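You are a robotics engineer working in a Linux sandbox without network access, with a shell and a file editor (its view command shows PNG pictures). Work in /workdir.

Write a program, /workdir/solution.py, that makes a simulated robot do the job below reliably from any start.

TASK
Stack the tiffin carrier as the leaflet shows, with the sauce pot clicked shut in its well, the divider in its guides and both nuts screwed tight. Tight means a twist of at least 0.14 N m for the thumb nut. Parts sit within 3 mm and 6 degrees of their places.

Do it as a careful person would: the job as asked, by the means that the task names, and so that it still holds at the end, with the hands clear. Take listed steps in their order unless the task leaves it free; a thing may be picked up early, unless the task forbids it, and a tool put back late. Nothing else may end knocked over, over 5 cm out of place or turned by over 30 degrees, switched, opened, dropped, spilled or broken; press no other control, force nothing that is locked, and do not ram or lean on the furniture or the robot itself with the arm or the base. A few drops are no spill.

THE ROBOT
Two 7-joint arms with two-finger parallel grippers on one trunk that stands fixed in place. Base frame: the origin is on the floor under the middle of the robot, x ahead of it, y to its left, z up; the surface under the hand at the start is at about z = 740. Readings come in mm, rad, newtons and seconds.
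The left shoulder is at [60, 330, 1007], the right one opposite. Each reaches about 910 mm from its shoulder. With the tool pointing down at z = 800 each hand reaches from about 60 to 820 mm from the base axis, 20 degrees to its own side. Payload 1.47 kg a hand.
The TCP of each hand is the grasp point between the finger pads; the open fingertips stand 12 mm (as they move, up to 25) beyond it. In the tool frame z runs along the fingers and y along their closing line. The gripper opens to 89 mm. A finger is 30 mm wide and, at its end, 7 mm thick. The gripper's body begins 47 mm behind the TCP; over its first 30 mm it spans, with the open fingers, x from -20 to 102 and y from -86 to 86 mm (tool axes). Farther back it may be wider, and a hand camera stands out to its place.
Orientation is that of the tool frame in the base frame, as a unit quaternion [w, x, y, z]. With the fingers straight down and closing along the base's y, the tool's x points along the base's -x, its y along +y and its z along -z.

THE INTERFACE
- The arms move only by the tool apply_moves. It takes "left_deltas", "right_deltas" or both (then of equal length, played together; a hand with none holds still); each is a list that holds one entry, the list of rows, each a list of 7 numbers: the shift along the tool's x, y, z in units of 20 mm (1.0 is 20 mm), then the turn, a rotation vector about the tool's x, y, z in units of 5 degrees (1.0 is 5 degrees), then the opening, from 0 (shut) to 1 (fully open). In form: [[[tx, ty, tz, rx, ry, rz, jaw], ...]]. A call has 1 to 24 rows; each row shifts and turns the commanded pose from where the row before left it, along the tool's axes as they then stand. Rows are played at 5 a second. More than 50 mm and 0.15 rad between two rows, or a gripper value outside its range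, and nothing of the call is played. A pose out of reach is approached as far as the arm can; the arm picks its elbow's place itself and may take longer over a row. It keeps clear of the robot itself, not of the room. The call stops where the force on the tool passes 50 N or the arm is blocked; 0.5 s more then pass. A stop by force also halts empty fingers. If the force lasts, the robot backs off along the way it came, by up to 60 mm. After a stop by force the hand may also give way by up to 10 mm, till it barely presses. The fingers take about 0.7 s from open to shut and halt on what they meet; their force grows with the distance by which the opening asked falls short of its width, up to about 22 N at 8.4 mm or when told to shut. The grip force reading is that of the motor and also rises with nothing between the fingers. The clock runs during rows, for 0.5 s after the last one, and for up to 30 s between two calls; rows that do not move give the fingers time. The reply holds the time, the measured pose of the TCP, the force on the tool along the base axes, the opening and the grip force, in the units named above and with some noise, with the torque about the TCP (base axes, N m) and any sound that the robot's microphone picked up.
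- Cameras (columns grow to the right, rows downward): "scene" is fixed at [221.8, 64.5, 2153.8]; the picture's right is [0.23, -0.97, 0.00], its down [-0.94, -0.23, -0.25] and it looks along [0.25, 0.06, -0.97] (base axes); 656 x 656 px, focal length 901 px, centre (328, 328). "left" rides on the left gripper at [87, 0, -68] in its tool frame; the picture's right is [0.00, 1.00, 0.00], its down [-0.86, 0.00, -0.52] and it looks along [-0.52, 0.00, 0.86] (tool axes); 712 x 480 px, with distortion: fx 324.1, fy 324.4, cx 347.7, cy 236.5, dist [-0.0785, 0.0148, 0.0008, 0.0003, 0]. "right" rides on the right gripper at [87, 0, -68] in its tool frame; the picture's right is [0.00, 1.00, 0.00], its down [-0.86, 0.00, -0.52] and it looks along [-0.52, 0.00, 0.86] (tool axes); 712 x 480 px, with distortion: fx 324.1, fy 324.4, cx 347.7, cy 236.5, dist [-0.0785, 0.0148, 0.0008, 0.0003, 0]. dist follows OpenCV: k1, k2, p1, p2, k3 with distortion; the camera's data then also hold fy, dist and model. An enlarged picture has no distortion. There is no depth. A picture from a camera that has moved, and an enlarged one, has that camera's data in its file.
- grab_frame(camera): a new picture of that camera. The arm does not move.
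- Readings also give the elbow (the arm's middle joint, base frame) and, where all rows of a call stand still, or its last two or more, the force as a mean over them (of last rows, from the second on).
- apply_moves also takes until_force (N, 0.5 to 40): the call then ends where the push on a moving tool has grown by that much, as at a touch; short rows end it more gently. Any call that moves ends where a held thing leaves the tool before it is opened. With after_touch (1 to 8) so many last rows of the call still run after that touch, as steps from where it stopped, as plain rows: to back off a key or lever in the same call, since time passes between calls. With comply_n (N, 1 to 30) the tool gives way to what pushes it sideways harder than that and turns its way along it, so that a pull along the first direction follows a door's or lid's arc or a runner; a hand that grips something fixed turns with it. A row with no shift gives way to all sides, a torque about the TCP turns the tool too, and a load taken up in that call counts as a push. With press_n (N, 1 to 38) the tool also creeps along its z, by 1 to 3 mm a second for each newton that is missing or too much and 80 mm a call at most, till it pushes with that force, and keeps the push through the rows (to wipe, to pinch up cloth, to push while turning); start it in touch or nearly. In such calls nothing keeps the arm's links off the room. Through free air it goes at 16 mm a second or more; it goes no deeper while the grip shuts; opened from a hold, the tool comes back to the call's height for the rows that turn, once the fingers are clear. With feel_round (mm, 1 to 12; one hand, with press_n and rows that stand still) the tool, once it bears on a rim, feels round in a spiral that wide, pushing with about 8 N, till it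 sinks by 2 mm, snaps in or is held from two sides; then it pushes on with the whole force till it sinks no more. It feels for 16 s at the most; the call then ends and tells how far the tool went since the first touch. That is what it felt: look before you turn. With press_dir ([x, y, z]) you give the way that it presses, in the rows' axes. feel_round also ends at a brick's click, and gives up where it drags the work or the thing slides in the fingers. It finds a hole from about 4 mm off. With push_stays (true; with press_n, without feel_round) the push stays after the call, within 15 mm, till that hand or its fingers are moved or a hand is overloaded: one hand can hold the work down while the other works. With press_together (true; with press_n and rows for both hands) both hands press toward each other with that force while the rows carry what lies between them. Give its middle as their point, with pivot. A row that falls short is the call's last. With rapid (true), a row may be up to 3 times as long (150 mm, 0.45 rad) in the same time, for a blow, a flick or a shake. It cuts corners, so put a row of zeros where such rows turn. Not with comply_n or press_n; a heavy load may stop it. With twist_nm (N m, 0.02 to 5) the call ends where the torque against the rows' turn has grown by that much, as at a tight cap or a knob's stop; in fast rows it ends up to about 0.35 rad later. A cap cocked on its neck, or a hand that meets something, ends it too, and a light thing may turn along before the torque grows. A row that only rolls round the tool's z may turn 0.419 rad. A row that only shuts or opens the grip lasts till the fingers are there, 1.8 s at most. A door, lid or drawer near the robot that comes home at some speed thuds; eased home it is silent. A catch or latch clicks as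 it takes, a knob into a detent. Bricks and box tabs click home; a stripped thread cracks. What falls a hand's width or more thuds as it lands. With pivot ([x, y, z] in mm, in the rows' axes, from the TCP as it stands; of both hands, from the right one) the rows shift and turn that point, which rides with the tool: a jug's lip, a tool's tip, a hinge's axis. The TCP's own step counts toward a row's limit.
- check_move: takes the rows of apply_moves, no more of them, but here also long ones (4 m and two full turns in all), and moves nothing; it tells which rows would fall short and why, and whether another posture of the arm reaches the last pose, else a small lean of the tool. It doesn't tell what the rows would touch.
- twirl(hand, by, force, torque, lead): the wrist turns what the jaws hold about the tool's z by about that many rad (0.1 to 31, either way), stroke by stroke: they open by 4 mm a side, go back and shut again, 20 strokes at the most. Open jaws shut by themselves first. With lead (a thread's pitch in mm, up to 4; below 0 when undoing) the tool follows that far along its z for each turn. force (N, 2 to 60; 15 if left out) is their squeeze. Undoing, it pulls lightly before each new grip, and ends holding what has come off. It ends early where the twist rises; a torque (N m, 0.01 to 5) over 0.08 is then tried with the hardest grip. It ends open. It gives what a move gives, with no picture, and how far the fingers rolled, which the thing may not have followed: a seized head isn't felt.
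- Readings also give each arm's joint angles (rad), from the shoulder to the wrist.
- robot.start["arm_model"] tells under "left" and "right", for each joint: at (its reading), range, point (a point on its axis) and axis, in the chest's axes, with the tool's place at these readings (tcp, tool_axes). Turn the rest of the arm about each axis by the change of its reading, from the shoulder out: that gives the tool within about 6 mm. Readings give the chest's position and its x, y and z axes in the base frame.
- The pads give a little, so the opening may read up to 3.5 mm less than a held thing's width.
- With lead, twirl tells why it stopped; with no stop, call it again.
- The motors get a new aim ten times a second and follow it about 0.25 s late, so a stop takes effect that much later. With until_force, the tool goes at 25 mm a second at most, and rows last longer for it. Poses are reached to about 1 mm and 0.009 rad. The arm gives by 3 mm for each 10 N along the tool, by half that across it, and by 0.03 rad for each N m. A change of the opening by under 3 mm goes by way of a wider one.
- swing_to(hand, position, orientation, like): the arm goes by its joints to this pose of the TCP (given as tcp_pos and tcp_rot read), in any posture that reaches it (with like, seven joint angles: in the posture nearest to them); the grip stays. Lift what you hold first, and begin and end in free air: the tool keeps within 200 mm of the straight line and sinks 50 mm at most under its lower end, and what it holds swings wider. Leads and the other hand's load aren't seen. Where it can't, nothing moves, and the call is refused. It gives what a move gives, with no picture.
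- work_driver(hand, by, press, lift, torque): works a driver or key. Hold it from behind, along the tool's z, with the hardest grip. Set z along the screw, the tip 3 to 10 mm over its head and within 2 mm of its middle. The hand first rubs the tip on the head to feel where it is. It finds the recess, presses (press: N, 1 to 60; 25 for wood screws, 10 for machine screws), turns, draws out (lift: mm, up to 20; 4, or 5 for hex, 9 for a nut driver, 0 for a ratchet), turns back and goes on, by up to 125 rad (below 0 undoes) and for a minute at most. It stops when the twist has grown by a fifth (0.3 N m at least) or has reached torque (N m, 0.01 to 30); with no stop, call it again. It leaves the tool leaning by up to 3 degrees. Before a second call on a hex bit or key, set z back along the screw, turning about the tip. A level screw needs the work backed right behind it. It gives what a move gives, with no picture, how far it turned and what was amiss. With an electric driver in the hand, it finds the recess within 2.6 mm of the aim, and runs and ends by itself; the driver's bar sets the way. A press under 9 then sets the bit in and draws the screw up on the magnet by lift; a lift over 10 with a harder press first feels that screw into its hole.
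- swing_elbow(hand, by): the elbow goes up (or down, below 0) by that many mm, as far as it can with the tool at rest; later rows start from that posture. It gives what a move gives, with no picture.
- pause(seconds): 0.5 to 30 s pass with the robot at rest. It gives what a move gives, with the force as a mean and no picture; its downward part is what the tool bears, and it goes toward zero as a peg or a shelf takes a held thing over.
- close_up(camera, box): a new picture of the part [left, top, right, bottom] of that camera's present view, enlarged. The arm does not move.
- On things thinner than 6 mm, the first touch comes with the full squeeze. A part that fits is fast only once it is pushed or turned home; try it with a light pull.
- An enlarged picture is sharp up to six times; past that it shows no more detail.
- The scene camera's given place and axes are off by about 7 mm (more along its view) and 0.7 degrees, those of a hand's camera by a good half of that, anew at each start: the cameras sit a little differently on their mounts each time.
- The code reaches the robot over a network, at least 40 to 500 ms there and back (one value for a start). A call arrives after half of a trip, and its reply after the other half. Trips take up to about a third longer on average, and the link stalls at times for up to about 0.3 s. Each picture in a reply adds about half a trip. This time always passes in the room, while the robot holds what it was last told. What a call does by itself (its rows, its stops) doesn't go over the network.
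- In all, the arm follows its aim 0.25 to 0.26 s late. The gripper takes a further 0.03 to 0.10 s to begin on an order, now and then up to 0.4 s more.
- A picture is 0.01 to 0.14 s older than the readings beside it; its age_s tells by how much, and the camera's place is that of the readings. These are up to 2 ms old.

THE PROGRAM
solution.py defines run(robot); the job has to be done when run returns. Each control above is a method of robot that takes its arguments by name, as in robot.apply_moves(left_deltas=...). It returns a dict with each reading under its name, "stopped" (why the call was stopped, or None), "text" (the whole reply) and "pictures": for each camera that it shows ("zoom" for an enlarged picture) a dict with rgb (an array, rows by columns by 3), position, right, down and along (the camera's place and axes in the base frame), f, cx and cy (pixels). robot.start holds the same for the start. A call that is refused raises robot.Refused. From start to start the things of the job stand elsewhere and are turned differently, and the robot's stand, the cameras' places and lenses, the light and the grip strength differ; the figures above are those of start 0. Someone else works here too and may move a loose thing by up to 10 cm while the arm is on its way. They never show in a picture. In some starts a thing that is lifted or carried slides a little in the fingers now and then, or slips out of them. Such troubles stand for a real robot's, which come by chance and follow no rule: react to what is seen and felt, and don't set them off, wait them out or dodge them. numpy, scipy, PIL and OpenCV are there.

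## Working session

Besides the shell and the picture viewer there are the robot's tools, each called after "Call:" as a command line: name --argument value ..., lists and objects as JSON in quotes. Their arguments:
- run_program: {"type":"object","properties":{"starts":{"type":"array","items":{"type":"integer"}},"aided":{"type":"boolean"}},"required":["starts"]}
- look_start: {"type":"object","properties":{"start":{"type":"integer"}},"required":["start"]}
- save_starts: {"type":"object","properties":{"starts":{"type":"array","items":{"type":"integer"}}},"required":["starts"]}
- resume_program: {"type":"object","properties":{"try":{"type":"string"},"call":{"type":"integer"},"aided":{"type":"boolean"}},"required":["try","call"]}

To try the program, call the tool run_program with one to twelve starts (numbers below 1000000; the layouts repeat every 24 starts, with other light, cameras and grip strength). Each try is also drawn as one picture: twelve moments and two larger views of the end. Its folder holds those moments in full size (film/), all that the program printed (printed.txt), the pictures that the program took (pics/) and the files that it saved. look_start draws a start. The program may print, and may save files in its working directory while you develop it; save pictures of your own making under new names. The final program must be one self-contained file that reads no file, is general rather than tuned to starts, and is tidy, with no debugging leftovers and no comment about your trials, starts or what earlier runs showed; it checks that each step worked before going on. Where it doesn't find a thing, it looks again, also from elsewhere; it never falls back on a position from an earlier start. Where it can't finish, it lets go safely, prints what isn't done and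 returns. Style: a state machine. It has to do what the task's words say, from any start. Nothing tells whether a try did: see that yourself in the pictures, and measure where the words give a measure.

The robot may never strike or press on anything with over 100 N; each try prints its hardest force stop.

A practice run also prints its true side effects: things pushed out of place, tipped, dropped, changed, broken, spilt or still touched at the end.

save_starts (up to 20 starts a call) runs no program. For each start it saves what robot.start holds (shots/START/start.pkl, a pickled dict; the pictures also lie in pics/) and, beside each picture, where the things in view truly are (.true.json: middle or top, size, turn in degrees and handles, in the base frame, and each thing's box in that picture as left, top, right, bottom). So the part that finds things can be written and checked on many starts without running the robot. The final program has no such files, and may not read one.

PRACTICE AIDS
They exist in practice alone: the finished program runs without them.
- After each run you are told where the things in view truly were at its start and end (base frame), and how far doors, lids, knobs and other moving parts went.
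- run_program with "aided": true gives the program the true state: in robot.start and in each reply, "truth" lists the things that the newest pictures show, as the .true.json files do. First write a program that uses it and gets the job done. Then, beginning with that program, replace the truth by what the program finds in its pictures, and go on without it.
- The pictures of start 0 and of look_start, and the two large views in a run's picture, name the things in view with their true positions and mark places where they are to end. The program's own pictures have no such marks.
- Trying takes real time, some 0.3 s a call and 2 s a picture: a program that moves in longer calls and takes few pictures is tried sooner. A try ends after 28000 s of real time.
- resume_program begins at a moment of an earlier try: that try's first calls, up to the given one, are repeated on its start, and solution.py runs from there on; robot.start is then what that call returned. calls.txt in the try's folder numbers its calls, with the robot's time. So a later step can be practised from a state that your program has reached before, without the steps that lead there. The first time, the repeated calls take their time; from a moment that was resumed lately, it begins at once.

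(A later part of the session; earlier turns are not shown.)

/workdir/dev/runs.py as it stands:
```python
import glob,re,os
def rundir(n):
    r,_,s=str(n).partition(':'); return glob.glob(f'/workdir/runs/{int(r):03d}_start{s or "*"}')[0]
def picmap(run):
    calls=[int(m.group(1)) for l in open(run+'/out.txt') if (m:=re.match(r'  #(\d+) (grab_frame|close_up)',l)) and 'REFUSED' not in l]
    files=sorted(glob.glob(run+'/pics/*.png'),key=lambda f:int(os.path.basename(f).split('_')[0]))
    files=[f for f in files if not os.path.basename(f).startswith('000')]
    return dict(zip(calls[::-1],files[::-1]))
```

```bash
cd /workdir; cat build.py; ls dev; cat dev/harness.py 2>/dev/null; cat dev/t13.py dev/t12.py dev/holds.py dev/ld.py dev/lj.py
```

```text
"""build.py final | build.py [resume=PATH] [stop=EXPR] [exp=FILE] [pics=0] [save=0]"""
import sys,glob
src=''.join(open(f).read() for f in sorted(glob.glob('/workdir/src/*.py')))
o=dict(a.split('=',1) for a in sys.argv[1:] if '=' in a)
if 'final' not in sys.argv:
    src+='\n'+open('/workdir/dev/ov.py').read()+f"\nRESUME={o.get('resume')!r}\nPICTURES={o.get('pics',1)}\nSAVE={o.get('save',1)}\nSTOP={'lambda job: '+o['stop'] if 'stop' in o else None}\nEXPERIMENT=None\n"
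    src+=open('/workdir/dev/harness.py').read()
    if 'exp' in o: src+='\n'+open(o['exp']).read()
compile(src,'solution.py','exec'); open('/workdir/solution.py','w').write(src)
cal0.pkl
col.py
e1.py
ed.py
fake.py
h1.py
h2.py
harness.py
holds.pkl
holds.py
ld.py
lib0.py
lj.py
log.sh
m2.py
m3.py
m4.py
m5.py
m6.py
m7.py
m8.py
meas.py
o.png
o2.png
ov.py
reach.py
runs.py
sh.py
t1.py
t10.py
t11.py
t12.py
t13.py
t2.py
t3.py
t4.py
t5.py
t6.py
t7.py
t8.py
t9.py
tcal.py
tcal2.py
tdet.py
tik.py
v1.py
v2.py
v3.py
v4.py
wides.py
x1.py
x2.py
x3.py
x4.py


# ================================================================ development harness
import re, sys, pickle, time, traceback, os, io
np.set_printoptions(precision=2, suppress=True, linewidth=200)
NAMES={'tiffin frame':FRAME,'green tiffin tin':GREEN_TIN,'yellow tiffin tin':YELLOW_TIN,'pink tiffin tin':PINK_TIN,'divider':DIVIDER,'sauce pot':POT,'sauce pot stopper':STOPPER,'tiffin lid':LID,'tiffin handle':HANDLE,'thumb nut':NUT}
class Spy:
    def __init__(s, robot): s.r=robot; s.start=robot.start; s.Refused=robot.Refused; s.n=0; s.truth=None; s.side='left'; s.pic=0
    def __getattr__(s, name):
        f=getattr(s.r,name)
        def g(**k):
            s.n+=1
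            try: r=f(**k)
            except s.r.Refused as e: print(f'  #{s.n} {name} REFUSED',e,{a:b for a,b in k.items() if 'deltas' not in a}); raise
            side=k.get('hand') or k.get('camera') or ('right' if 'right_deltas' in k else 'left' if 'left_deltas' in k else s.side); s.side=side
            if 'truth' in r: s.truth=r['truth']
            if name in('grab_frame','close_up'): print(f'  #{s.n} {name} {k.get("box","")}'); s.pic=s.n; return r
            rows=k.get(side+'_deltas',[[]])[0]; opt={a:b for a,b in k.items() if a not in('hand','position','orientation','like','seconds') and 'deltas' not in a}
            known=('t:','left_','right_','chest','left joints allow','right joints allow')
            extra=' | '.join(l for l in r['text'].split('\n') if l and not l.startswith(known))
            extra=re.sub(r' \((left|right) hand\)','',extra); extra=re.sub(r'the force on the tool changed by as much as was asked[^|]*','TOUCH ',extra)
            if side+'_tcp_pos' in r:
                print(f'  #{s.n} {r["t"]:.0f}s {name[:5]}{len(rows) or ""} {side[0]} {r[side+"_tcp_pos"]} w{r[side+"_width"]} F{r.get(side+"_mean force",r[side+"_wrist_force"])} M{r[side+"_ft_torque"]} {opt or ""} {extra[:400]}')
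            else: print(f'  #{s.n} {name} {r["text"][:400]}')
            return r
        return g
class Saver(pickle.Pickler):
    def persistent_id(s,o):
        if isinstance(o,Spy): return ('robot',0)
        if isinstance(o,State): return ('state',o.name)
        if isinstance(o,Step): return ('step',STEPS.index(o))
        if isinstance(o,(Kind,type)) or callable(o):
            for n,v in globals().items():
                if v is o and (isinstance(o,Kind) or getattr(o,'__module__',None)==Job.__module__): return ('global',n)
class Loader(pickle.Unpickler):
    def persistent_load(s,p):
        return SPY if p[0]=='robot' else State[p[1]] if p[0]=='state' else STEPS[p[1]] if p[0]=='step' else globals()[p[1]]
_view_init=View.__init__
def _vi(s,shot,*a,**k): _view_init(s,shot,*a,**k); s.shot=shot; s.n=SPY.pic if SPY else 0
View.__init__=_vi; SPY=None; QUIET=[0]
_fit=fit
def true_of(kind,near):
    ts=[t for t in (SPY.truth or []) if NAMES.get(t['name']) is kind] if not isinstance(SPY.truth,dict) else [t for t in SPY.truth['things'] if NAMES.get(t['name']) is kind]
    return min(ts,key=lambda t:np.linalg.norm(np.array(t['centre'][:2])-near[:2])) if ts else None
def fit(views,edges,guess,loose,fine=None,origin=None):
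    place,ag=_fit(views,edges,guess,loose,fine,origin)
    if QUIET[0]: return place,ag
    who=sys._getframe(1).f_code.co_name; name=getattr(edges,'__name__','posts').replace('<lambda>','posts')
    d=inverse(guess)@place
    print(f' FIT {who} {name} #{views[-1].n} at {place[:3,3]} yaw {yaw_of(place)/DEG:.1f} tilt {tilt_of(place)/DEG:.1f} moved {place[:3,3]-guess[:3,3]} {rotvec_of(d)/DEG} agree {ag:.2f}')
    if PICTURES:
        for v in views:
            cv2.imwrite(f'f{v.n:04d}_{who}_{name}.jpg',overlay(v,[(edges,place)],v.shot['rgb']))
            keep=dict(shot={k:x for k,x in v.shot.items() if k!='rgb'},camera=v.camera,screens=v.screens,neutral=v.neutral,tool=v.tool,mask=np.packbits(v.mask),guess=guess,place=place,loose=loose,fine=fine,origin=origin,edges=name,who=who,n=v.n)
            FITS.append(keep)
    return place,ag
FITS=[]; T0=time.time()
_calibrate=calibrate
def calibrate(views,tin):
    m0=inverse(views[0].tool)@views[0].camera; QUIET[0]=1
    try: ag=_calibrate(views,tin)
    finally: QUIET[0]=0
    d=inverse(m0)@inverse(views[0].tool)@views[0].camera
    print(f' CAL {len(views)} views agree {ag:.2f} shift {d[:3,3]} turn {rotvec_of(d)/DEG}'); return ag
_spot=spot
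def spot(view,kind,*a,**k):
    f=_spot(view,kind,*a,**k); print(f' SPOT #{view.n} {kind.name}:',' '.join(f'{p[:2,3].round()}' for p in f)); return f
def dump_room(job):
    r=job.room; im=np.full(r.taken.shape+(3,),230,np.uint8); im[r.taken]=(60,60,60); im[r.gap_to_tall<0]=(0,0,200); im[:,r.cells[0,:,1]>=r.wall_y]=(200,100,0)
    cv2.imwrite(f'room{SPY.n:04d}.png',cv2.resize(im[::-1,::-1],None,fx=2,fy=2,interpolation=cv2.INTER_NEAREST))
def _wrap_state(name):
    f=getattr(Job,name)
    def g(job):
        SPY.t0=time.time()
        print(f'== {name} step {len(job.stacked)} call {SPY.n} real {time.time()-T0:.0f}')
        if SAVE:
            with open(f's{SPY.n}.pkl','wb') as o: Saver(o).dump(job)
        if name in('state_pick','state_calibrate'): dump_room(job)
        if name=='state_pick': p=job.pick; print(' PICK',p.arm.side,'lean',round(np.arccos(-p.on_part[2,2])/DEG),'skew',round(tilt_of(p.tip)/DEG),'at',(job.place@p.on_part)[:3,3],'heading',round(yaw_of(job.place@p.on_part)/DEG),'gap',round(p.room_at(job.place),1),'relay',job.spot[:2,3] if p.relayed else None)
        if STOP and STOP(job): return State.DONE
        try: return f(job)
        except Trouble as e: print('!! TROUBLE',name,e); raise
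    setattr(Job,name,g)
for _n in [n for n in vars(Job) if n.startswith('state_')]: _wrap_state(_n)
def fix_job(job):
    r=job.room
    if r.cells[0,0,0]!=WORK_X[0]:
        n=Room(); k=n.taken.shape[0]-r.taken.shape[0]; n.wall_y=r.wall_y; n.pillars=r.pillars
        n.taken[k:]=r.taken; n.gap_to_loose=n._gaps(n.taken); n.gap_to_tall=np.pad(r.gap_to_tall,((k,0),(0,0)),'edge'); r.__dict__.update(n.__dict__)
        job.stacked=[(kd,level_pose([*p[:2,3],TABLE_Z+st.z],yaw_of(p))) for (kd,p),st in zip(job.stacked,STEPS)]
    job.__dict__.setdefault('failed_picks',[])
    job.left.swivels=(30*DEG,50*DEG,70*DEG)
_keep=Arm.keep_aim
def keep_aim(s,c):
    d=s.tool[:3,3]-c[:3,3]; TRACK.append((SPY.n,*d))
    if np.linalg.norm(d)>2: print('   miss',d)
    _keep(s,c)
Arm.keep_aim=keep_aim; TRACK=[]
def run(robot):
    global SPY
    real=sys.stdout; sys.stdout=open('out.txt','w',buffering=1); SPY=Spy(robot)
    try:
        if RESUME:
            job=Loader(open(RESUME,'rb')).load(); SPY.n=int(os.path.basename(RESUME)[1:-4])
            for a in(job.left,job.right): a.at_rest=False
            job.left.rest()
            fix_job(job)
        else: job=Job(SPY)
        (EXPERIMENT or Job.run)(job)
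    except Exception: traceback.print_exc(file=sys.stdout); print(traceback.format_exc()[-300:],file=real)
    finally:
        pickle.dump(FITS,open('fits.pkl','wb')); pickle.dump(TRACK,open('track.pkl','wb')); sys.stdout=real
        print(''.join(l for l in open('out.txt') if l.startswith(('!!','Not done'))).replace('!! TROUBLE state_','')[-300:])
import pickle,numpy as np
np.set_printoptions(precision=1,suppress=True)
R=pickle.load(open('/tmp/h0.pkl','rb'))+pickle.load(open('/tmp/h1.pkl','rb'))
for k in dict.fromkeys(r['kind'] for r in R):
    for st in('align','enter','seat'):
        Q=[r for r in R if r['kind']==k and r['state']==st]
        if Q: print(k,st,len(Q),'still: agree min %.2f med %.2f, slide med %.1f max %.1f'%(min(r['still'][1] for r in Q),np.median([r['still'][1] for r in Q]),np.median([r['still'][2] for r in Q]),max(r['still'][2] for r in Q)))
for r in R:
    b=max(('still','mid','wide'),key=lambda n:r[n][0])
    if r[b][2]>1.5 and r[b][0]>r['still'][0]+0.05: print(r['run'],r['n'],r['kind'],r['state'],'c0 %.2f still %.2f/%.2f'%(r['c0'],*r['still'][:2]),b,'%.2f/%.2f slide %.1f'%r[b][:3],*r[b][3:])
exec(open('dev/holds.py').read())
H=pickle.load(open('dev/holds.pkl','rb')); out=[]
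part=int(sys.argv[1])
for r in sorted({h['run'] for h in H})[part::2]:
  for h in [h for h in H if h['run']==r]:
    v=load(h); kind=STEPS[h['step']].kind; fr=h['frame']; h['d']['scale']
    v.focal=v.focal*h['d']['scale']
    tins=sum(s.kind in TINS for s in STEPS[:h['step']])
    v.screens=[(*moved(fr,[x,0,0])[:2],POST_RADIUS+1,TABLE_Z+POST_TOP+1) for x in(-POST_X,POST_X)]
    if tins: v.screens.append((*fr[:2,3],TIN_INSIDE-1,TABLE_Z+PLATE_TOP+(tins-1)*TIN_PITCH+TIN_HEIGHT+1))
    if h['first']:
        P=[d for d in pickle.load(open(r+'/fits.pkl','rb')) if d['n']==h['n'] and d['who']=='take_hold'][0]['place']
        ref=read_hold(v,kind,inverse(v.tool)@P,1)[0]
    row=dict(run=r[-7:],n=h['n'],kind=kind.name,state=h['state'],c0=clarity(v,kind.edges,v.tool@ref))
    for name,s in(('still',1),('mid',4),('wide',10)):
        p,a=read_hold(v,kind,ref,s); d=p@inverse(ref)
        row[name]=(clarity(v,kind.edges,v.tool@p),a,np.linalg.norm(moved(p,kind.outline)-moved(ref,kind.outline),axis=1).max(),d[:3,3],rotvec_of(d)/DEG)
    out.append(row)
pickle.dump(out,open(f'/tmp/h{part}.pkl','wb'))
# collect in-hand pictures: list of dicts(run,n,kind,tool,guess(seen at take_hold),frame,state)
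exec(open('dev/ld.py').read()); exec(open('dev/lj.py').read())
import re,os
def holds(run):
    F={}
    for d in pickle.load(open(run+'/fits.pkl','rb')):
        if d['who']=='read_hold': F.setdefault(d['n'],[]).append(d)
    pm=picmap(run); out=[]; state=None; ref=None; took=None; frame=None; width=0
    for l in open(run+'/out.txt'):
        m=re.match(r'== state_(\w+) step (\d+) call (\d+)',l)
        if m: state,step=m.group(1),int(m.group(2))
        m=re.match(r'  #\d+ .* w([\d.]+) F',l)
        if m: width=float(m.group(1))
        m=re.match(r' FIT (\w+) (\w+) #(\d+) at \[([^\]]*)\] yaw (\S+)',l)
        if not m: continue
        n=int(m.group(3))
        if m.group(2) in('posts','carrier_edges','frame_edges') and m.group(1)!='read_hold':
            p=[float(x) for x in m.group(4).split()]; frame=level_pose([*p[:2],TABLE_Z],float(m.group(5))*DEG)
        if m.group(1)=='take_hold': took=n
        if m.group(1)=='read_hold' and n in F and (not out or out[-1]['n']!=n):
            d=F[n][0]
            if n==took: ref=inverse(d['tool'])@d['place']
            if ref is None: continue
            out.append(dict(run=run,n=n,step=step,state=state,ref=ref,d=d,file=pm[n],frame=frame,first=n==took,width=width))
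    return out
def load(h): return mkview(h['d'],cv2.imread(h['file'])[:,:,::-1])
if __name__=='__main__' and 'holds' in sys.argv[0]:
    H=[h for r in sorted(glob.glob('runs/015_*')) if os.path.exists(r+'/fits.pkl') for h in holds(r)]
    pickle.dump(H,open('dev/holds.pkl','wb')); print(len(H))
import pickle,time,sys,glob
exec(''.join(open(f).read() for f in sorted(glob.glob('/workdir/src/*.py')))+open('/workdir/dev/ov.py').read()+open('/workdir/dev/runs.py').read())
np.set_printoptions(precision=2,suppress=True,linewidth=180)
def mkview(d,rgb=None):
    shot=dict(d['shot']); 
    if rgb is not None: shot['rgb']=rgb
    v=View(shot,d['camera'],d['neutral']); v.tool=d['tool']; v.shot=shot; v.n=d['n']
    v.screens=d.get('screens',())
    if 'mask' in d: v.mask=np.unpackbits(d['mask'])[:v.mask.size].reshape(v.mask.shape)
    return v
def fits(n):
    run=rundir(n); pm=picmap(run); out={}
    for d in pickle.load(open(run+'/fits.pkl','rb')):
        d['load']=lambda d=d: mkview(d,cv2.imread(pm[d['n']])[:,:,::-1]); out[d['n']]=d
    return out
# exec after ld.py: loadjob(path)
class _L(pickle.Unpickler):
    def persistent_load(s,p): return None if p[0]=='robot' else State[p[1]] if p[0]=='state' else STEPS[p[1]] if p[0]=='step' else globals()[p[1]]
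def loadjob(path): return _L(open(path,'rb')).load()
def truth(n):
    d=json.load(open(glob.glob(f'/workdir/shots/{n}/pics/*scene.true.json')[0])); out={}
    for f in glob.glob(f'/workdir/shots/{n}/pics/*.true.json'):
        for t in json.load(open(f))['things']: out[(t['name'],tuple(t['centre']))]=t
    return list(out.values())
import json
```

```bash
cd /workdir; for s in $(ls -d runs/015_start*); do echo == $s; grep -h '^!!' $s/out.txt | cut -c1-170; done; ls runs | tail -30; cat dev/ed.py; cat dev/t7.py; cat dev/t4.py
```

```text
== runs/015_start1
!! TROUBLE state_seat the green tin does not go down to its seat
== runs/015_start10
!! TROUBLE state_calibrate the left hand cannot look at [ 868. -366.  740.]
!! TROUBLE state_calibrate the left hand cannot look at [ 868. -366.  740.]
!! TROUBLE state_calibrate the left hand cannot look at [ 868. -366.  740.]
!! TROUBLE state_calibrate the left hand cannot look at [ 868. -366.  740.]
!! TROUBLE state_calibrate the left hand cannot look at [ 867. -366.  740.]
!! TROUBLE state_calibrate the left hand cannot look at [ 868. -366.  740.]
!! TROUBLE state_calibrate the left hand cannot look at [ 868. -366.  740.]
!! TROUBLE state_calibrate the left hand cannot look at [ 868. -366.  740.]
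!! TROUBLE state_calibrate the left hand cannot look at [ 868. -366.  740.]
== runs/015_start13
!! TROUBLE state_calibrate the left camera could not be calibrated
!! TROUBLE state_calibrate the left camera could not be calibrated
!! TROUBLE state_calibrate the green tin is nowhere to be seen
!! TROUBLE state_calibrate the left camera could not be calibrated
!! TROUBLE state_calibrate the green tin is nowhere to be seen
!! TROUBLE state_calibrate the left camera could not be calibrated
!! TROUBLE state_calibrate the left camera could not be calibrated
!! TROUBLE state_calibrate the green tin is nowhere to be seen
!! TROUBLE state_calibrate the left camera could not be calibrated
== runs/015_start14
!! TROUBLE state_find_part the left hand cannot look at [ 876. -366.  740.]
!! TROUBLE state_find_part the left hand cannot look at [ 876. -366.  740.]
!! TROUBLE state_find_part the left hand cannot look at [ 876. -366.  740.]
!! TROUBLE state_find_part the left hand cannot look at [ 876. -366.  740.]
!! TROUBLE state_find_part the left hand cannot look at [ 876. -366.  740.]
!! TROUBLE state_find_part the left hand cannot look at [ 876. -366.  740.]
!! TROUBLE state_find_part the left hand cannot look at [ 876. -366.  740.]
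!! TROUBLE state_find_part the left hand cannot look at [ 876. -366.  740.]
!! TROUBLE state_find_part the left hand cannot look at [ 876. -366.  740.]
== runs/015_start16
!! TROUBLE state_calibrate the green tin is nowhere to be seen
!! TROUBLE state_calibrate the green tin is nowhere to be seen
!! TROUBLE state_calibrate the green tin is nowhere to be seen
!! TROUBLE state_calibrate the green tin is nowhere to be seen
!! TROUBLE state_calibrate the green tin is nowhere to be seen
!! TROUBLE state_calibrate the green tin is nowhere to be seen
!! TROUBLE state_calibrate the green tin is nowhere to be seen
!! TROUBLE state_calibrate the green tin is nowhere to be seen
!! TROUBLE state_calibrate the green tin is nowhere to be seen
== runs/015_start17
== runs/015_start3
!! TROUBLE state_find_part the green tin is nowhere to be seen
!! TROUBLE state_seat the yellow tin does not go down to its seat
!! TROUBLE state_seat the yellow tin does not go down to its seat
!! TROUBLE state_seat the yellow tin does not go down to its seat
!! TROUBLE state_seat the yellow tin does not go down to its seat
!! TROUBLE state_seat the divider does not show in the fingers
!! TROUBLE state_seat the divider does not show in the fingers
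!! TROUBLE state_seat the divider does not show in the fingers
!! TROUBLE state_seat the divider does not show in the fingers
!! TROUBLE state_enter the divider does not find its way in
!! TROUBLE state_check the divider does not sit in its seat
!! TROUBLE state_retake the divider does not show in the fingers
!! TROUBLE state_seat the divider does not show in the fingers
!! TROUBLE state_seat the divider does not show in the fingers
== runs/015_start4
!! TROUBLE state_find_part the green tin is nowhere to be seen
!! TROUBLE state_find_part the green tin is nowhere to be seen
!! TROUBLE state_find_part the green tin is nowhere to be seen
!! TROUBLE state_find_part the green tin is nowhere to be seen
!! TROUBLE state_find_part the green tin is nowhere to be seen
!! TROUBLE state_find_part the green tin is nowhere to be seen
!! TROUBLE state_find_part the green tin is nowhere to be seen
!! TROUBLE state_find_part the green tin is nowhere to be seen
!! TROUBLE state_find_part the green tin is nowhere to be seen
== runs/015_start6
!! TROUBLE state_find_part the green tin is nowhere to be seen
!! TROUBLE state_find_part the left hand cannot look at [ 876. -366.  740.]
!! TROUBLE state_find_part the green tin is nowhere to be seen
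!! TROUBLE state_seat the divider does not show in the fingers
!! TROUBLE state_find_carrier the left arm has no clear way to [ 558.  173. 1025.]
!! TROUBLE state_find_carrier the left arm has no clear way to [ 558.  173. 1025.]
!! TROUBLE state_find_carrier the left arm has no clear way to [ 558.  173. 1025.]
!! TROUBLE state_find_carrier the left arm has no clear way to [ 558.  173. 1025.]
!! TROUBLE state_find_carrier the left arm has no clear way to [ 558.  173. 1025.]
!! TROUBLE state_find_carrier the left arm has no clear way to [ 558.  173. 1025.]
!! TROUBLE state_find_carrier the left arm has no clear way to [ 558.  173. 1025.]
!! TROUBLE state_find_carrier the left arm has no clear way to [ 558.  173. 1025.]
!! TROUBLE state_find_carrier the left arm has no clear way to [ 558.  173. 1025.]
== runs/015_start7
!! TROUBLE state_calibrate the green tin is nowhere to be seen
!! TROUBLE state_seat the green tin does not go down to its seat
!! TROUBLE state_pick the fingers closed to 0.1 mm on the stopper
!! TROUBLE state_enter the pink tin does not find its way in
== runs/015_start8
!! TROUBLE state_enter the yellow tin does not find its way in
!! TROUBLE state_align the hand cannot bring the yellow tin to its seat
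!! TROUBLE state_align the hand cannot bring the yellow tin to its seat
!! TROUBLE state_set_down the yellow tin has left the fingers
!! TROUBLE state_pick the yellow tin is no longer where it was
!! TROUBLE state_enter the divider does not find its way in
!! TROUBLE state_enter the divider sticks on its way down
!! TROUBLE state_align the yellow tin is not where it was
!! TROUBLE state_enter the divider sticks on its way down
!! TROUBLE state_enter the divider sticks on its way down
!! TROUBLE state_enter the divider sticks on its way down
!! TROUBLE state_enter the divider does not find its way in
!! TROUBLE state_enter the divider does not find its way in
!! TROUBLE state_enter the divider does not find its way in
!! TROUBLE state_give_up something stands where the divider is to be set down
== runs/015_start9
!! TROUBLE state_calibrate the left camera could not be calibrated
!! TROUBLE state_calibrate the left camera could not be calibrated
!! TROUBLE state_find_part the left hand cannot look at [ 878. -366.  740.]
!! TROUBLE state_find_part the left hand cannot look at [ 878. -366.  740.]
!! TROUBLE state_find_part the left hand cannot look at [ 876. -366.  740.]
!! TROUBLE state_find_part the left hand cannot look at [ 876. -366.  740.]
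!! TROUBLE state_find_part the left hand cannot look at [ 878. -366.  740.]
!! TROUBLE state_find_part the left hand cannot look at [ 876. -366.  740.]
!! TROUBLE state_find_part the left hand cannot look at [ 878. -366.  740.]
003_start0
004_start0
005_start0
006_start0
007_start0
008_start0
009_start0
010_start0
011_start0
011_start1
012_start0
012_start11
012_start12
012_start15
012_start2
012_start5
013_start12
014_start12
015_start1
015_start10
015_start13
015_start14
015_start16
015_start17
015_start3
015_start4
015_start6
015_start7
015_start8
015_start9
def sub(f,a,b,n=1):
    f={'a':'a_base','b':'b_parts','c':'c_vision','d':'d_room','e':'e_arm','f':'f_plan','g':'g_job'}.get(f,f); f=f if '/' in f else f'/workdir/src/{f}.py'
    s=open(f).read(); assert s.count(a)==n,(f,a,s.count(a)); open(f,'w').write(s.replace(a,b))
def between_marks(f,a,b,new):
    f={'a':'a_base','b':'b_parts','c':'c_vision','d':'d_room','e':'e_arm','f':'f_plan','g':'g_job'}.get(f,f); f=f if '/' in f else f'/workdir/src/{f}.py'
    s=open(f).read(); assert s.count(a)==1,(a,s.count(a)); i=s.index(a); j=s.index(b,i+1) if b else len(s); open(f,'w').write(s[:i]+new+s[j:])
exec(open('dev/ld.py').read()); exec(open('dev/lj.py').read())
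job=loadjob('runs/015_start6/s882.pkl'); a=job.left
q=a.reading('joint angles'); print(q, a.linkage.low, a.linkage.high, job.room.wall_y)
g=a.viewpoint(job.sighted[FRAME][0],380); top=a.column(g)[-1]; e=a.posture(top); print(e, top[:3,3])
for s in np.linspace(0,1,9):
    qq=q+s*(e-q); t=a.linkage.forward(qq)[0]; print(t[:3,3], round(job.room.clearance([t],a.balls)), round(a.wall_gap(qq)))
print(a.posture(a.tool))
exec(open('dev/ld.py').read()); exec(open('dev/lj.py').read())
import re
def calviews(run,which=0):
    pm=picmap(run); L=open(run+'/out.txt').read().split('\n'); idx=[i for i,l in enumerate(L) if l.startswith(' CAL')][which]
    ns=[]; tool={}
    for l in L[:idx][::-1]:
        if l.startswith(' FIT'): tinl=l; break
        m=re.match(r'  #(\d+) close_up',l)
        if m: ns.append(int(m.group(1)))
    ns=ns[::-1]
    # the tin's pose is the first of the two fits
    fl=[l for l in L[:idx] if l.startswith(' FIT measure tin')]; n=fl[-1].split()[3]; l=[x for x in fl if x.split()[3]==n][0]
    p=[float(x) for x in re.search(r'at \[([^\]]*)\]',l).group(1).split()]; yaw=float(re.search(r'yaw (\S+)',l).group(1))
    side='left' if 'left' in open(pm[ns[0]][:-3]+'json').name or True else 'right'
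    def mk(f,neutral,opening=89.):
        shot=json.load(open(f[:-3]+'json')); shot['rgb']=cv2.imread(f)[:,:,::-1]
        cam=pose(shot['position'],np.column_stack([shot[k] for k in('right','down','along')]))
        mount=pose([87,0,-68],np.column_stack([[0,1,0],unit(np.array([-.857,0,-.515])),unit(np.array([-.515,0,.857]))]))
        v=View(shot,cam,neutral,cam@inverse(mount),opening); v.shot=shot; return v
    last=[l for l in L[:idx] if ' pause ' in l][-1]; side='left' if ' pause l ' in last else 'right'
    neutral=neutral_tint(mk(run+f'/pics/000_{side}.png',(0,0)))
    return [mk(pm[n],neutral) for n in ns],level_pose(p,yaw*DEG)
if __name__=='__main__':
    run=rundir(sys.argv[1]); vs,tin=calviews(run,int(sys.argv[2]))
    print(tin[:3,3],[t['centre'] for t in truth(int(run.split('start')[1])) if 'green' in t['name']])
    for slack in (12,4,2,1):
        fine=freedom(np.eye(3),(slack,slack,slack/2),(0,0,0.01*slack))
        r=[fit([v],tin_edges,tin,on_table(PINK_TIN,slack),fine) for v in vs]
        print(slack,[(p[:3,3].round(1).tolist(),round(a,2)) for p,a in r])
        if slack==12: sheet([overlay(v,[(tin_edges,p),(tin_edges,tin)],v.shot['rgb']) for v,(p,a) in zip(vs,r)],'dev/o.png',3,560)
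        tin,ag=adjust_camera(vs,tin_edges,[p for p,a in r]); print(tin[:3,3],ag)
```

```bash
cd /workdir; cat dev/log.sh; grep -n '^==\|^!!' runs/015_start3/out.txt | sed -n 20,60p | cut -c1-90; python3 dev/t7.py
```

```text
#!/bin/bash
# log.sh RUN[:START] [FROM [TO]] : compact log
r=${1%%:*}; s=${1#*:}; [ "$s" = "$1" ] && s='*'
f=$(ls -d /workdir/runs/$(printf %03d $r)_start$s | head -1)/out.txt
awk -v a=${2:-0} -v b=${3:-99999} '{ if (match($0,/^  #[0-9]+/)) n=substr($0,4,RLENGTH-3)+0; if (n>=a && n<=b) print }' $f | grep -v -E "grab_frame|close_up" | cut -c1-${W:-230}
363:== state_find_part step 2 call 258 real 511
374:== state_pick step 2 call 266 real 525
391:== state_align step 2 call 278 real 548
401:== state_enter step 2 call 285 real 565
406:== state_seat step 2 call 288 real 571
410:== state_check step 2 call 291 real 582
415:== state_find_part step 3 call 294 real 585
425:== state_pick step 3 call 301 real 597
442:== state_align step 3 call 313 real 617
454:== state_enter step 3 call 320 real 635
469:== state_seat step 3 call 328 real 658
491:!! TROUBLE state_seat the yellow tin does not go down to its seat
493:== state_recover step 3 call 340 real 703
497:== state_align step 3 call 343 real 717
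508:== state_enter step 3 call 349 real 731
522:== state_seat step 3 call 357 real 753
544:!! TROUBLE state_seat the yellow tin does not go down to its seat
546:== state_recover step 3 call 369 real 790
550:== state_align step 3 call 372 real 804
562:== state_enter step 3 call 379 real 819
577:== state_seat step 3 call 387 real 842
599:!! TROUBLE state_seat the yellow tin does not go down to its seat
601:== state_recover step 3 call 399 real 883
605:== state_set_down step 3 call 402 real 898
615:== state_find_part step 3 call 410 real 919
625:== state_pick step 3 call 417 real 931
642:== state_align step 3 call 429 real 954
654:== state_enter step 3 call 436 real 974
669:== state_seat step 3 call 444 real 994
691:!! TROUBLE state_seat the yellow tin does not go down to its seat
693:== state_recover step 3 call 456 real 1036
697:== state_align step 3 call 459 real 1048
709:== state_enter step 3 call 465 real 1060
723:== state_seat step 3 call 473 real 1079
733:== state_check step 3 call 479 real 1089
738:== state_find_part step 4 call 482 real 1093
759:== state_pick step 4 call 499 real 1112
776:== state_align step 4 call 511 real 1128
787:== state_enter step 4 call 518 real 1142
805:== state_seat step 4 call 528 real 1175
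811:!! TROUBLE state_seat the divider does not show in the fingers
[ 0.14  0.42  0.4   1.35 -0.17  1.42 -1.53] [-3.05 -2.02 -3.05 -0.05 -3.05 -1.66 -3.05] [3.05 2.06 3.05 3.16 3.05 3.11 3.05] 492.0
[ 2.19  0.5  -2.    2.24  0.8   0.68 -0.58] [ 557.73  172.79 1025.  ]
[ 589.22   82.36 1025.47] 81 74
[572.8   66.95 966.53] 43 100
[559.42  64.99 924.36] 8 124
[552.22  72.73 901.24] -6 147
[551.53  86.37 897.92] -6 165
[555.23 103.19 913.3 ] -6 177
[559.69 122.36 943.97] -1 179
[561.27 144.9  983.98] 36 172
[ 557.72  172.75 1024.98] 78 153
[ 1.11  0.57 -0.97  1.33  0.45  1.49 -1.9 ]
```

```bash
cd /workdir; W=200 dev/log.sh 15:3 313 341;  W=200 dev/log.sh 15:3 465 481
```

```text
  #313 453s apply4 l [698.9, 380.5, 814.5] w4.8 F[0.3, 0.2, -1.9] M[0.11, 0.09, 0.01]  
== state_align step 3 call 313 real 617
  #314 456s apply9 l [699.0, 381.2, 1025.0] w4.8 F[0.5, 0.3, -0.8] M[0.03, 0.08, -0.01]  
  #315 458s swing l [487.3, 263.1, 1024.9] w4.8 F[-0.4, -0.5, -1.5] M[0.05, 0.05, 0.02]  
  #316 460s apply2 l [488.4, 262.2, 986.3] w4.8 F[1.0, -0.4, -1.6] M[0.05, 0.04, -0.01]  
  #317 461s pause l [488.1, 262.3, 986.4] w4.8 F[0.07, 0.34, -1.56] M[0.09, 0.04, 0.0]  
 FIT read_hold tin_edges #318 at [527.85 225.67 938.47] yaw 77.2 tilt 0.8 moved [0.33 0.78 0.25] [ 0.02 -0.51 -0.1 ] agree 0.75
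 FIT read_hold tin_edges #318 at [527.82 225.79 938.58] yaw 77.2 tilt 0.7 moved [0.31 0.91 0.36] [ 0.12 -0.55 -0.11] agree 0.81
 FIT state_align posts #319 at [613.5  142.57 740.  ] yaw 77.1 tilt 0.0 moved [0.14 0.49 0.  ] [ 0.    0.   -0.21] agree 0.89
 FIT state_align tin_edges #319 at [616.33 142.75 748.  ] yaw 78.2 tilt 0.0 moved [2.24 0.03 0.  ] [0.   0.   1.09] agree 0.75
  #320 464s apply5 l [573.7, 179.5, 987.0] w4.8 F[0.7, 0.1, -1.6] M[0.04, 0.13, -0.02]  
== state_enter step 3 call 320 real 635
  #321 465s apply4 l [572.6, 179.2, 941.9] w4.8 F[0.4, 0.7, -1.8] M[0.03, 0.05, -0.06]  
  #322 466s pause l [572.6, 179.1, 942.2] w4.8 F[-0.27, 0.17, -1.52] M[0.07, 0.05, 0.03]  
 FIT read_hold tin_edges #323 at [612.22 142.19 894.68] yaw 77.1 tilt 0.5 moved [-0.07  0.02 -0.01] [ 0.08 -0.06 -0.08] agree 0.78
 FIT read_hold tin_edges #323 at [612.24 141.81 894.39] yaw 77.1 tilt 0.7 moved [-0.06 -0.36 -0.29] [-0.14  0.11 -0.03] agree 0.80
  #324 468s apply1 l [572.7, 179.3, 938.6] w4.8 F[-0.7, -0.1, -1.4] M[0.07, 0.08, -0.04]  
  #325 471s apply12 l [573.0, 179.6, 927.9] w4.8 F[-0.5, 0.1, -1.4] M[0.08, 0.05, 0.01] {'until_force': 4, 'comply_n': 2} 
  #326 472s pause l [573.2, 179.3, 927.2] w4.8 F[0.35, -0.24, -1.0] M[0.05, 0.01, 0.06]  
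 FIT read_hold tin_edges #327 at [611.99 141.88 879.5 ] yaw 77.4 tilt 0.4 moved [-0.91 -0.49 -0.18] [0.7  0.45 0.21] agree 0.76
 FIT read_hold tin_edges #327 at [612.2  141.73 879.47] yaw 77.4 tilt 0.5 moved [-0.7  -0.63 -0.22] [0.39 0.52 0.23] agree 0.71
entered -7.16436443181351 tilt 0.7180050852829791
  #328 478s apply21 l [575.3, 180.0, 843.7] w4.8 F[-0.8, 0.3, -1.1] M[0.05, 0.03, 0.0] {'until_force': 6, 'comply_n': 2} 
slid 7.060360701850186
== state_seat step 3 call 328 real 658
  #329 479s apply2 l [574.6, 179.1, 842.3] w4.8 F[-0.4, 1.0, -2.1] M[0.05, 0.09, -0.02] {'until_force': 3.0} 
  #330 481s apply14 l [575.0, 179.5, 837.4] w4.8 F[-0.5, -0.5, 0.9] M[0.04, 0.03, 0.02] {'until_force': 3.0} stopped in row 8: TOUCH 
  #331 482s pause l [575.0, 179.5, 837.4] w4.8 F[0.32, -0.25, -0.15] M[0.05, 0.03, -0.02]  
 FIT read_hold tin_edges #332 at [614.71 142.31 790.78] yaw 76.9 tilt 1.0 moved [0.57 0.49 0.59] [-0.31 -0.13  0.04] agree 0.45
 FIT read_hold tin_edges #332 at [611.11 139.14 794.12] yaw 76.5 tilt 5.6 moved [-3.03 -2.68  3.92] [ 3.22  4.84 -0.41] agree 0.50
height 4.966411441278979 tilt 5.7635613592933295
  #333 489s apply24 l [575.5, 179.5, 837.4] w4.8 F[0.3, -1.0, 0.3] M[0.03, 0.11, -0.01] {'press_n': 2} 
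  #334 490s apply13 l [575.2, 179.7, 837.6] w4.8 F[0.5, 1.1, 0.5] M[0.01, 0.08, 0.0] {'until_force': 3.0} stopped in row 3: TOUCH 
  #335 491s pause l [575.1, 180.0, 837.8] w4.8 F[0.15, -0.02, 0.53] M[-0.02, 0.07, 0.02]  
 FIT read_hold tin_edges #336 at [612.74 141.53 792.64] yaw 76.8 tilt 2.8 moved [ 0.97  1.28 -1.79] [-0.73 -1.93  0.1 ] agree 0.65
 FIT read_hold tin_edges #336 at [614.   142.8  791.24] yaw 76.8 tilt 0.4 moved [ 2.23  2.55 -3.19] [-2.1  -3.94  0.08] agree 0.60
height 3.480688380334982 tilt 3.0135275134634045
  #337 497s apply24 l [574.6, 179.7, 837.8] w4.8 F[-0.3, -0.3, -2.0] M[0.04, 0.07, 0.01] {'press_n': 2} 
  #338 498s apply12 l [575.1, 179.6, 837.6] w4.8 F[-0.1, -0.7, -0.1] M[0.04, 0.09, -0.02] {'until_force': 3.0} stopped in row 2: TOUCH 
  #339 500s pause l [575.1, 179.6, 837.6] w4.8 F[0.26, -0.13, 0.24] M[0.03, 0.08, 0.01]  
 FIT read_hold tin_edges #340 at [613.72 141.93 791.67] yaw 76.9 tilt 1.3 moved [ 0.7   0.78 -0.98] [-0.48 -1.06  0.09] agree 0.68
 FIT read_hold tin_edges #340 at [614.2  141.48 791.61] yaw 76.8 tilt 1.2 moved [ 1.17  0.33 -1.05] [-1.5  -1.11  0.05] agree 0.62
height 2.511384062342131 tilt 1.5930320005569658
!! TROUBLE state_seat the yellow tin does not go down to its seat
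SEAT: the yellow tin does not go down to its seat
== state_recover step 3 call 340 real 703
  #341 506s apply24 l [574.5, 179.8, 955.6] w4.8 F[0.1, 0.4, -2.0] M[0.1, 0.08, 0.0] {'until_force': 10, 'comply_n': 2} 
  #465 722s apply5 l [578.2, 178.3, 986.9] w4.7 F[0.7, -0.6, -1.5] M[0.06, 0.04, 0.01]  
   miss [ 1.48 -1.75  0.59]
== state_enter step 3 call 465 real 1060
  #466 724s apply4 l [576.2, 180.3, 942.4] w4.7 F[0.3, -0.2, -0.9] M[0.06, 0.08, -0.01]  
  #467 725s pause l [576.4, 180.3, 942.8] w4.7 F[-0.32, 0.04, -1.6] M[0.06, 0.04, -0.01]  
 FIT read_hold tin_edges #468 at [616.41 144.44 894.72] yaw 76.4 tilt 0.3 moved [-0.05  0.26  0.13] [ 0.2  -0.18 -0.04] agree 0.82
  #469 726s apply1 l [576.8, 179.3, 938.9] w4.7 F[-0.1, -0.7, -2.2] M[0.05, 0.06, 0.02]  
  #470 729s apply12 l [576.6, 179.6, 927.9] w4.7 F[0.0, 0.6, -0.9] M[0.05, 0.06, 0.05] {'until_force': 4, 'comply_n': 2} 
  #471 731s pause l [576.7, 179.5, 928.2] w4.7 F[0.2, 0.03, -1.5] M[0.04, 0.05, -0.02]  
 FIT read_hold tin_edges #472 at [616.72 143.5  879.97] yaw 76.4 tilt 0.4 moved [-0.03  0.12 -0.03] [ 0.03 -0.12 -0.07] agree 0.76
 FIT read_hold tin_edges #472 at [616.64 143.6  880.1 ] yaw 76.4 tilt 0.4 moved [-0.12  0.22  0.1 ] [ 0.12 -0.11 -0.05] agree 0.76
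entered -6.507889813552765 tilt 0.1864367322689172
  #473 736s apply21 l [577.3, 179.6, 845.7] w4.7 F[-0.2, -0.3, -2.2] M[0.04, 0.03, -0.04] {'until_force': 6, 'comply_n': 2} 
slid 8.210681425465054
== state_seat step 3 call 473 real 1079
  #474 738s apply3 l [577.2, 180.5, 844.6] w4.7 F[0.7, 0.2, -1.4] M[-0.01, 0.08, 0.02] {'until_force': 3.0} 
  #475 740s apply14 l [577.3, 180.8, 838.4] w4.7 F[0.6, 0.1, -1.8] M[0.05, 0.05, 0.0] {'until_force': 3.0} stopped in row 9: TOUCH 
  #476 741s pause l [577.4, 181.0, 838.2] w4.7 F[0.26, 0.15, -0.77] M[0.07, 0.01, -0.01]  
 FIT read_hold tin_edges #477 at [616.69 144.01 789.68] yaw 76.4 tilt 0.7 moved [-0.54 -0.67 -0.28] [0.31 0.4  0.02] agree 0.51
 FIT read_hold tin_edges #477 at [616.63 144.01 789.69] yaw 76.5 tilt 0.7 moved [-0.6  -0.66 -0.27] [0.39 0.4  0.03] agree 0.51
height 0.6771048403867326 tilt 0.7069225063991047
  #478 743s apply2 l [577.3, 180.9, 838.2] w13.1 F[0.12, 0.16, -0.14] M[0.01, 0.01, 0.02]  
  #479 745s apply4 l [577.4, 180.4, 882.7] w13.1 F[0.7, 0.5, -0.5] M[0.01, -0.01, -0.01]  
== state_check step 3 call 479 real 1089
  #480 746s apply2 l [578.4, 180.3, 907.0] w13.1 F[-0.6, 0.4, -0.1] M[0.0, 0.0, 0.01]  
  #481 747s pause l [578.5, 180.5, 906.7] w13.1 F[0.07, 0.09, 0.0] M[-0.03, 0.01, -0.01]  
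```

```bash
cd /workdir; grep -n 'FIT.*\(posts\|carrier\|frame\)\|FIT state_align\|FIT measure tin' runs/015_start3/out.txt | cut -c1-170 | head -50; cat dev/sh.py; python3 dev/sh.py 15:3 319 464 332 477 c2 w800
```

```text
51: FIT measure frame_edges #18 at [618.71 143.39 740.  ] yaw 77.0 tilt 0.0 moved [-0.29  0.39  0.  ] [0.   0.   1.03] agree 0.51
52: FIT measure frame_edges #18 at [619.17 143.61 736.72] yaw 76.8 tilt 0.3 moved [ 0.46  0.22 -3.28] [-0.32  0.01 -0.22] agree 0.71
72: FIT measure tin_edges #34 at [604.61 361.42 740.  ] yaw 88.7 tilt 0.0 moved [-0.89 -2.58  0.  ] [0.   0.   0.75] agree 0.51
73: FIT measure tin_edges #34 at [604.35 361.11 737.8 ] yaw 89.0 tilt 1.0 moved [-0.26 -0.31 -2.2 ] [-0.82  0.52  0.21] agree 1.00
109: FIT measure tin_edges #67 at [ 426.34 -110.45  740.  ] yaw 109.8 tilt 0.0 moved [ 0.84 -1.45  0.  ] [ 0.   0.  -0.2] agree 0.99
146: FIT measure carrier_edges #100 at [613.87 142.09 740.  ] yaw 77.2 tilt 0.0 moved [0.87 0.59 0.  ] [ 0.   0.  -0.8] agree 0.77
235: FIT measure carrier_edges #173 at [613.53 142.47 740.  ] yaw 77.3 tilt 0.0 moved [-0.97  0.47  0.  ] [ 0.    0.   -0.66] agree 0.75
250: FIT measure tin_edges #184 at [598.8  358.27 740.  ] yaw 89.2 tilt 0.0 moved [ 0.8  -0.73  0.  ] [ 0.    0.   -0.76] agree 1.00
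259: FIT measure tin_edges #190 at [599.26 358.75 740.  ] yaw 89.2 tilt 0.0 moved [0.45 0.48 0.  ] [ 0.    0.   -0.05] agree 0.96
276: FIT state_align posts #202 at [613.36 142.08 740.  ] yaw 77.3 tilt 0.0 moved [-0.17 -0.39  0.  ] [ 0.    0.   -0.04] agree 0.91
306: FIT measure tin_edges #220 at [613.94 142.23 748.  ] yaw 77.4 tilt 0.0 moved [0.58 0.15 0.  ] [0.   0.   0.06] agree 0.89
343: FIT state_align tin_edges #246 at [613.97 142.58 748.  ] yaw 77.1 tilt 0.0 moved [0.03 0.35 0.  ] [ 0.    0.   -0.26] agree 0.82
399: FIT state_align pot_edges #284 at [614.72 143.01 752.  ] yaw 77.1 tilt 0.0 moved [-0.01  0.01  0.  ] [0. 0. 0.] agree 0.91
424: FIT measure tin_edges #301 at [742.13 348.61 740.  ] yaw 84.5 tilt 0.0 moved [-1.87 -6.89  0.  ] [0.   0.   0.47] agree 0.93
433: FIT measure tin_edges #307 at [742.06 349.5  740.  ] yaw 84.6 tilt 0.0 moved [-0.07  0.89  0.  ] [0.   0.   0.14] agree 0.96
451: FIT state_align posts #319 at [613.5  142.57 740.  ] yaw 77.1 tilt 0.0 moved [0.14 0.49 0.  ] [ 0.    0.   -0.21] agree 0.89
452: FIT state_align tin_edges #319 at [616.33 142.75 748.  ] yaw 78.2 tilt 0.0 moved [2.24 0.03 0.  ] [0.   0.   1.09] agree 0.75
505: FIT state_align posts #348 at [613.99 142.62 740.  ] yaw 76.8 tilt 0.0 moved [0.49 0.05 0.  ] [ 0.    0.   -0.26] agree 0.83
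506: FIT state_align tin_edges #348 at [615.3  143.13 748.  ] yaw 76.9 tilt 0.0 moved [0.72 0.36 0.  ] [0.   0.   0.03] agree 0.90
559: FIT state_align posts #378 at [614.89 143.48 740.  ] yaw 76.8 tilt 0.0 moved [0.89 0.86 0.  ] [ 0.    0.   -0.01] agree 0.91
560: FIT state_align tin_edges #378 at [617.13 143.21 748.  ] yaw 77.7 tilt 0.0 moved [ 1.66 -0.41  0.  ] [0.   0.   0.88] agree 0.72
624: FIT measure tin_edges #417 at [700.19 339.59 740.  ] yaw 84.6 tilt 0.0 moved [0.19 0.59 0.  ] [0.  0.  0.6] agree 0.99
633: FIT measure tin_edges #423 at [700.32 339.47 740.  ] yaw 84.6 tilt 0.0 moved [ 0.13 -0.12  0.  ] [ 0.    0.   -0.04] agree 0.90
651: FIT state_align posts #435 at [615.98 143.69 740.  ] yaw 76.7 tilt 0.0 moved [1.09 0.21 0.  ] [ 0.    0.   -0.08] agree 0.92
652: FIT state_align tin_edges #435 at [617.14 144.03 748.  ] yaw 76.9 tilt 0.0 moved [0.58 0.19 0.  ] [0.   0.   0.09] agree 0.82
705: FIT state_align posts #464 at [616.54 144.09 740.  ] yaw 76.6 tilt 0.0 moved [0.56 0.4  0.  ] [ 0.    0.   -0.18] agree 0.95
706: FIT state_align tin_edges #464 at [617.14 144.73 748.  ] yaw 76.7 tilt 0.0 moved [0.02 0.49 0.  ] [0.   0.   0.09] agree 0.83
737: FIT measure tin_edges #482 at [616.77 144.61 789.  ] yaw 76.4 tilt 0.0 moved [-0.37 -0.11  0.  ] [ 0.    0.   -0.13] agree 0.88
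785: FIT state_align tin_edges #517 at [616.87 144.26 789.  ] yaw 76.4 tilt 0.0 moved [ 0.11 -0.35  0.  ] [ 0.    0.   -0.05] agree 0.86
825: FIT state_align tin_edges #539 at [616.2  144.03 789.  ] yaw 76.9 tilt 0.0 moved [-0.57 -0.59  0.  ] [0.   0.   0.48] agree 0.88
865: FIT state_align tin_edges #561 at [616.88 143.38 789.  ] yaw 77.3 tilt 0.0 moved [ 0.12 -1.24  0.  ] [0.   0.   0.87] agree 0.85
916: FIT state_align tin_edges #589 at [616.48 143.36 789.  ] yaw 77.7 tilt 0.0 moved [-0.28 -1.25  0.  ] [0.   0.   1.24] agree 0.87
954: FIT state_align tin_edges #610 at [616.33 142.75 789.  ] yaw 77.7 tilt 0.0 moved [-0.44 -1.86  0.  ] [0.   0.   1.28] agree 0.85
982: FIT state_align tin_edges #625 at [616.08 142.9  789.  ] yaw 77.8 tilt 0.0 moved [-0.68 -1.71  0.  ] [0.   0.   1.36] agree 0.82
1038: FIT state_align tin_edges #655 at [615.44 143.79 789.  ] yaw 76.9 tilt 0.0 moved [-1.33 -0.82  0.  ] [0.   0.   0.44] agree 0.86
1077: FIT state_align tin_edges #676 at [616.9  142.69 789.  ] yaw 76.8 tilt 0.0 moved [ 0.14 -1.93  0.  ] [0.   0.   0.39] agree 0.84
import sys,cv2,numpy as np,glob
exec(open('/workdir/dev/ov.py').read()+open('/workdir/dev/runs.py').read())
run=rundir(sys.argv[1]); pm=picmap(run); ims=[]; cols=2; w=None
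for a in sys.argv[2:]:
    if a[0]=='c': cols=int(a[1:]); continue
    if a[0]=='w': w=int(a[1:]); continue
    if a[0]=='@': run=rundir(a[1:]); pm=picmap(run); continue
    raw=a[0]=='r'; n=int(a.lstrip('r'))
    f=[] if raw else sorted(glob.glob(f'{run}/f{n:04d}_*.jpg'))
    if f: i=cv2.imread(f[-1])
    else: i=cv2.imread(pm[n]); i=np.clip(i*1.35,0,255).astype(np.uint8)
    cv2.putText(i,a,(5,20),0,0.7,(255,0,255),2); ims.append(i)
sheet(ims,'/workdir/dev/o.png',cols,w)
```

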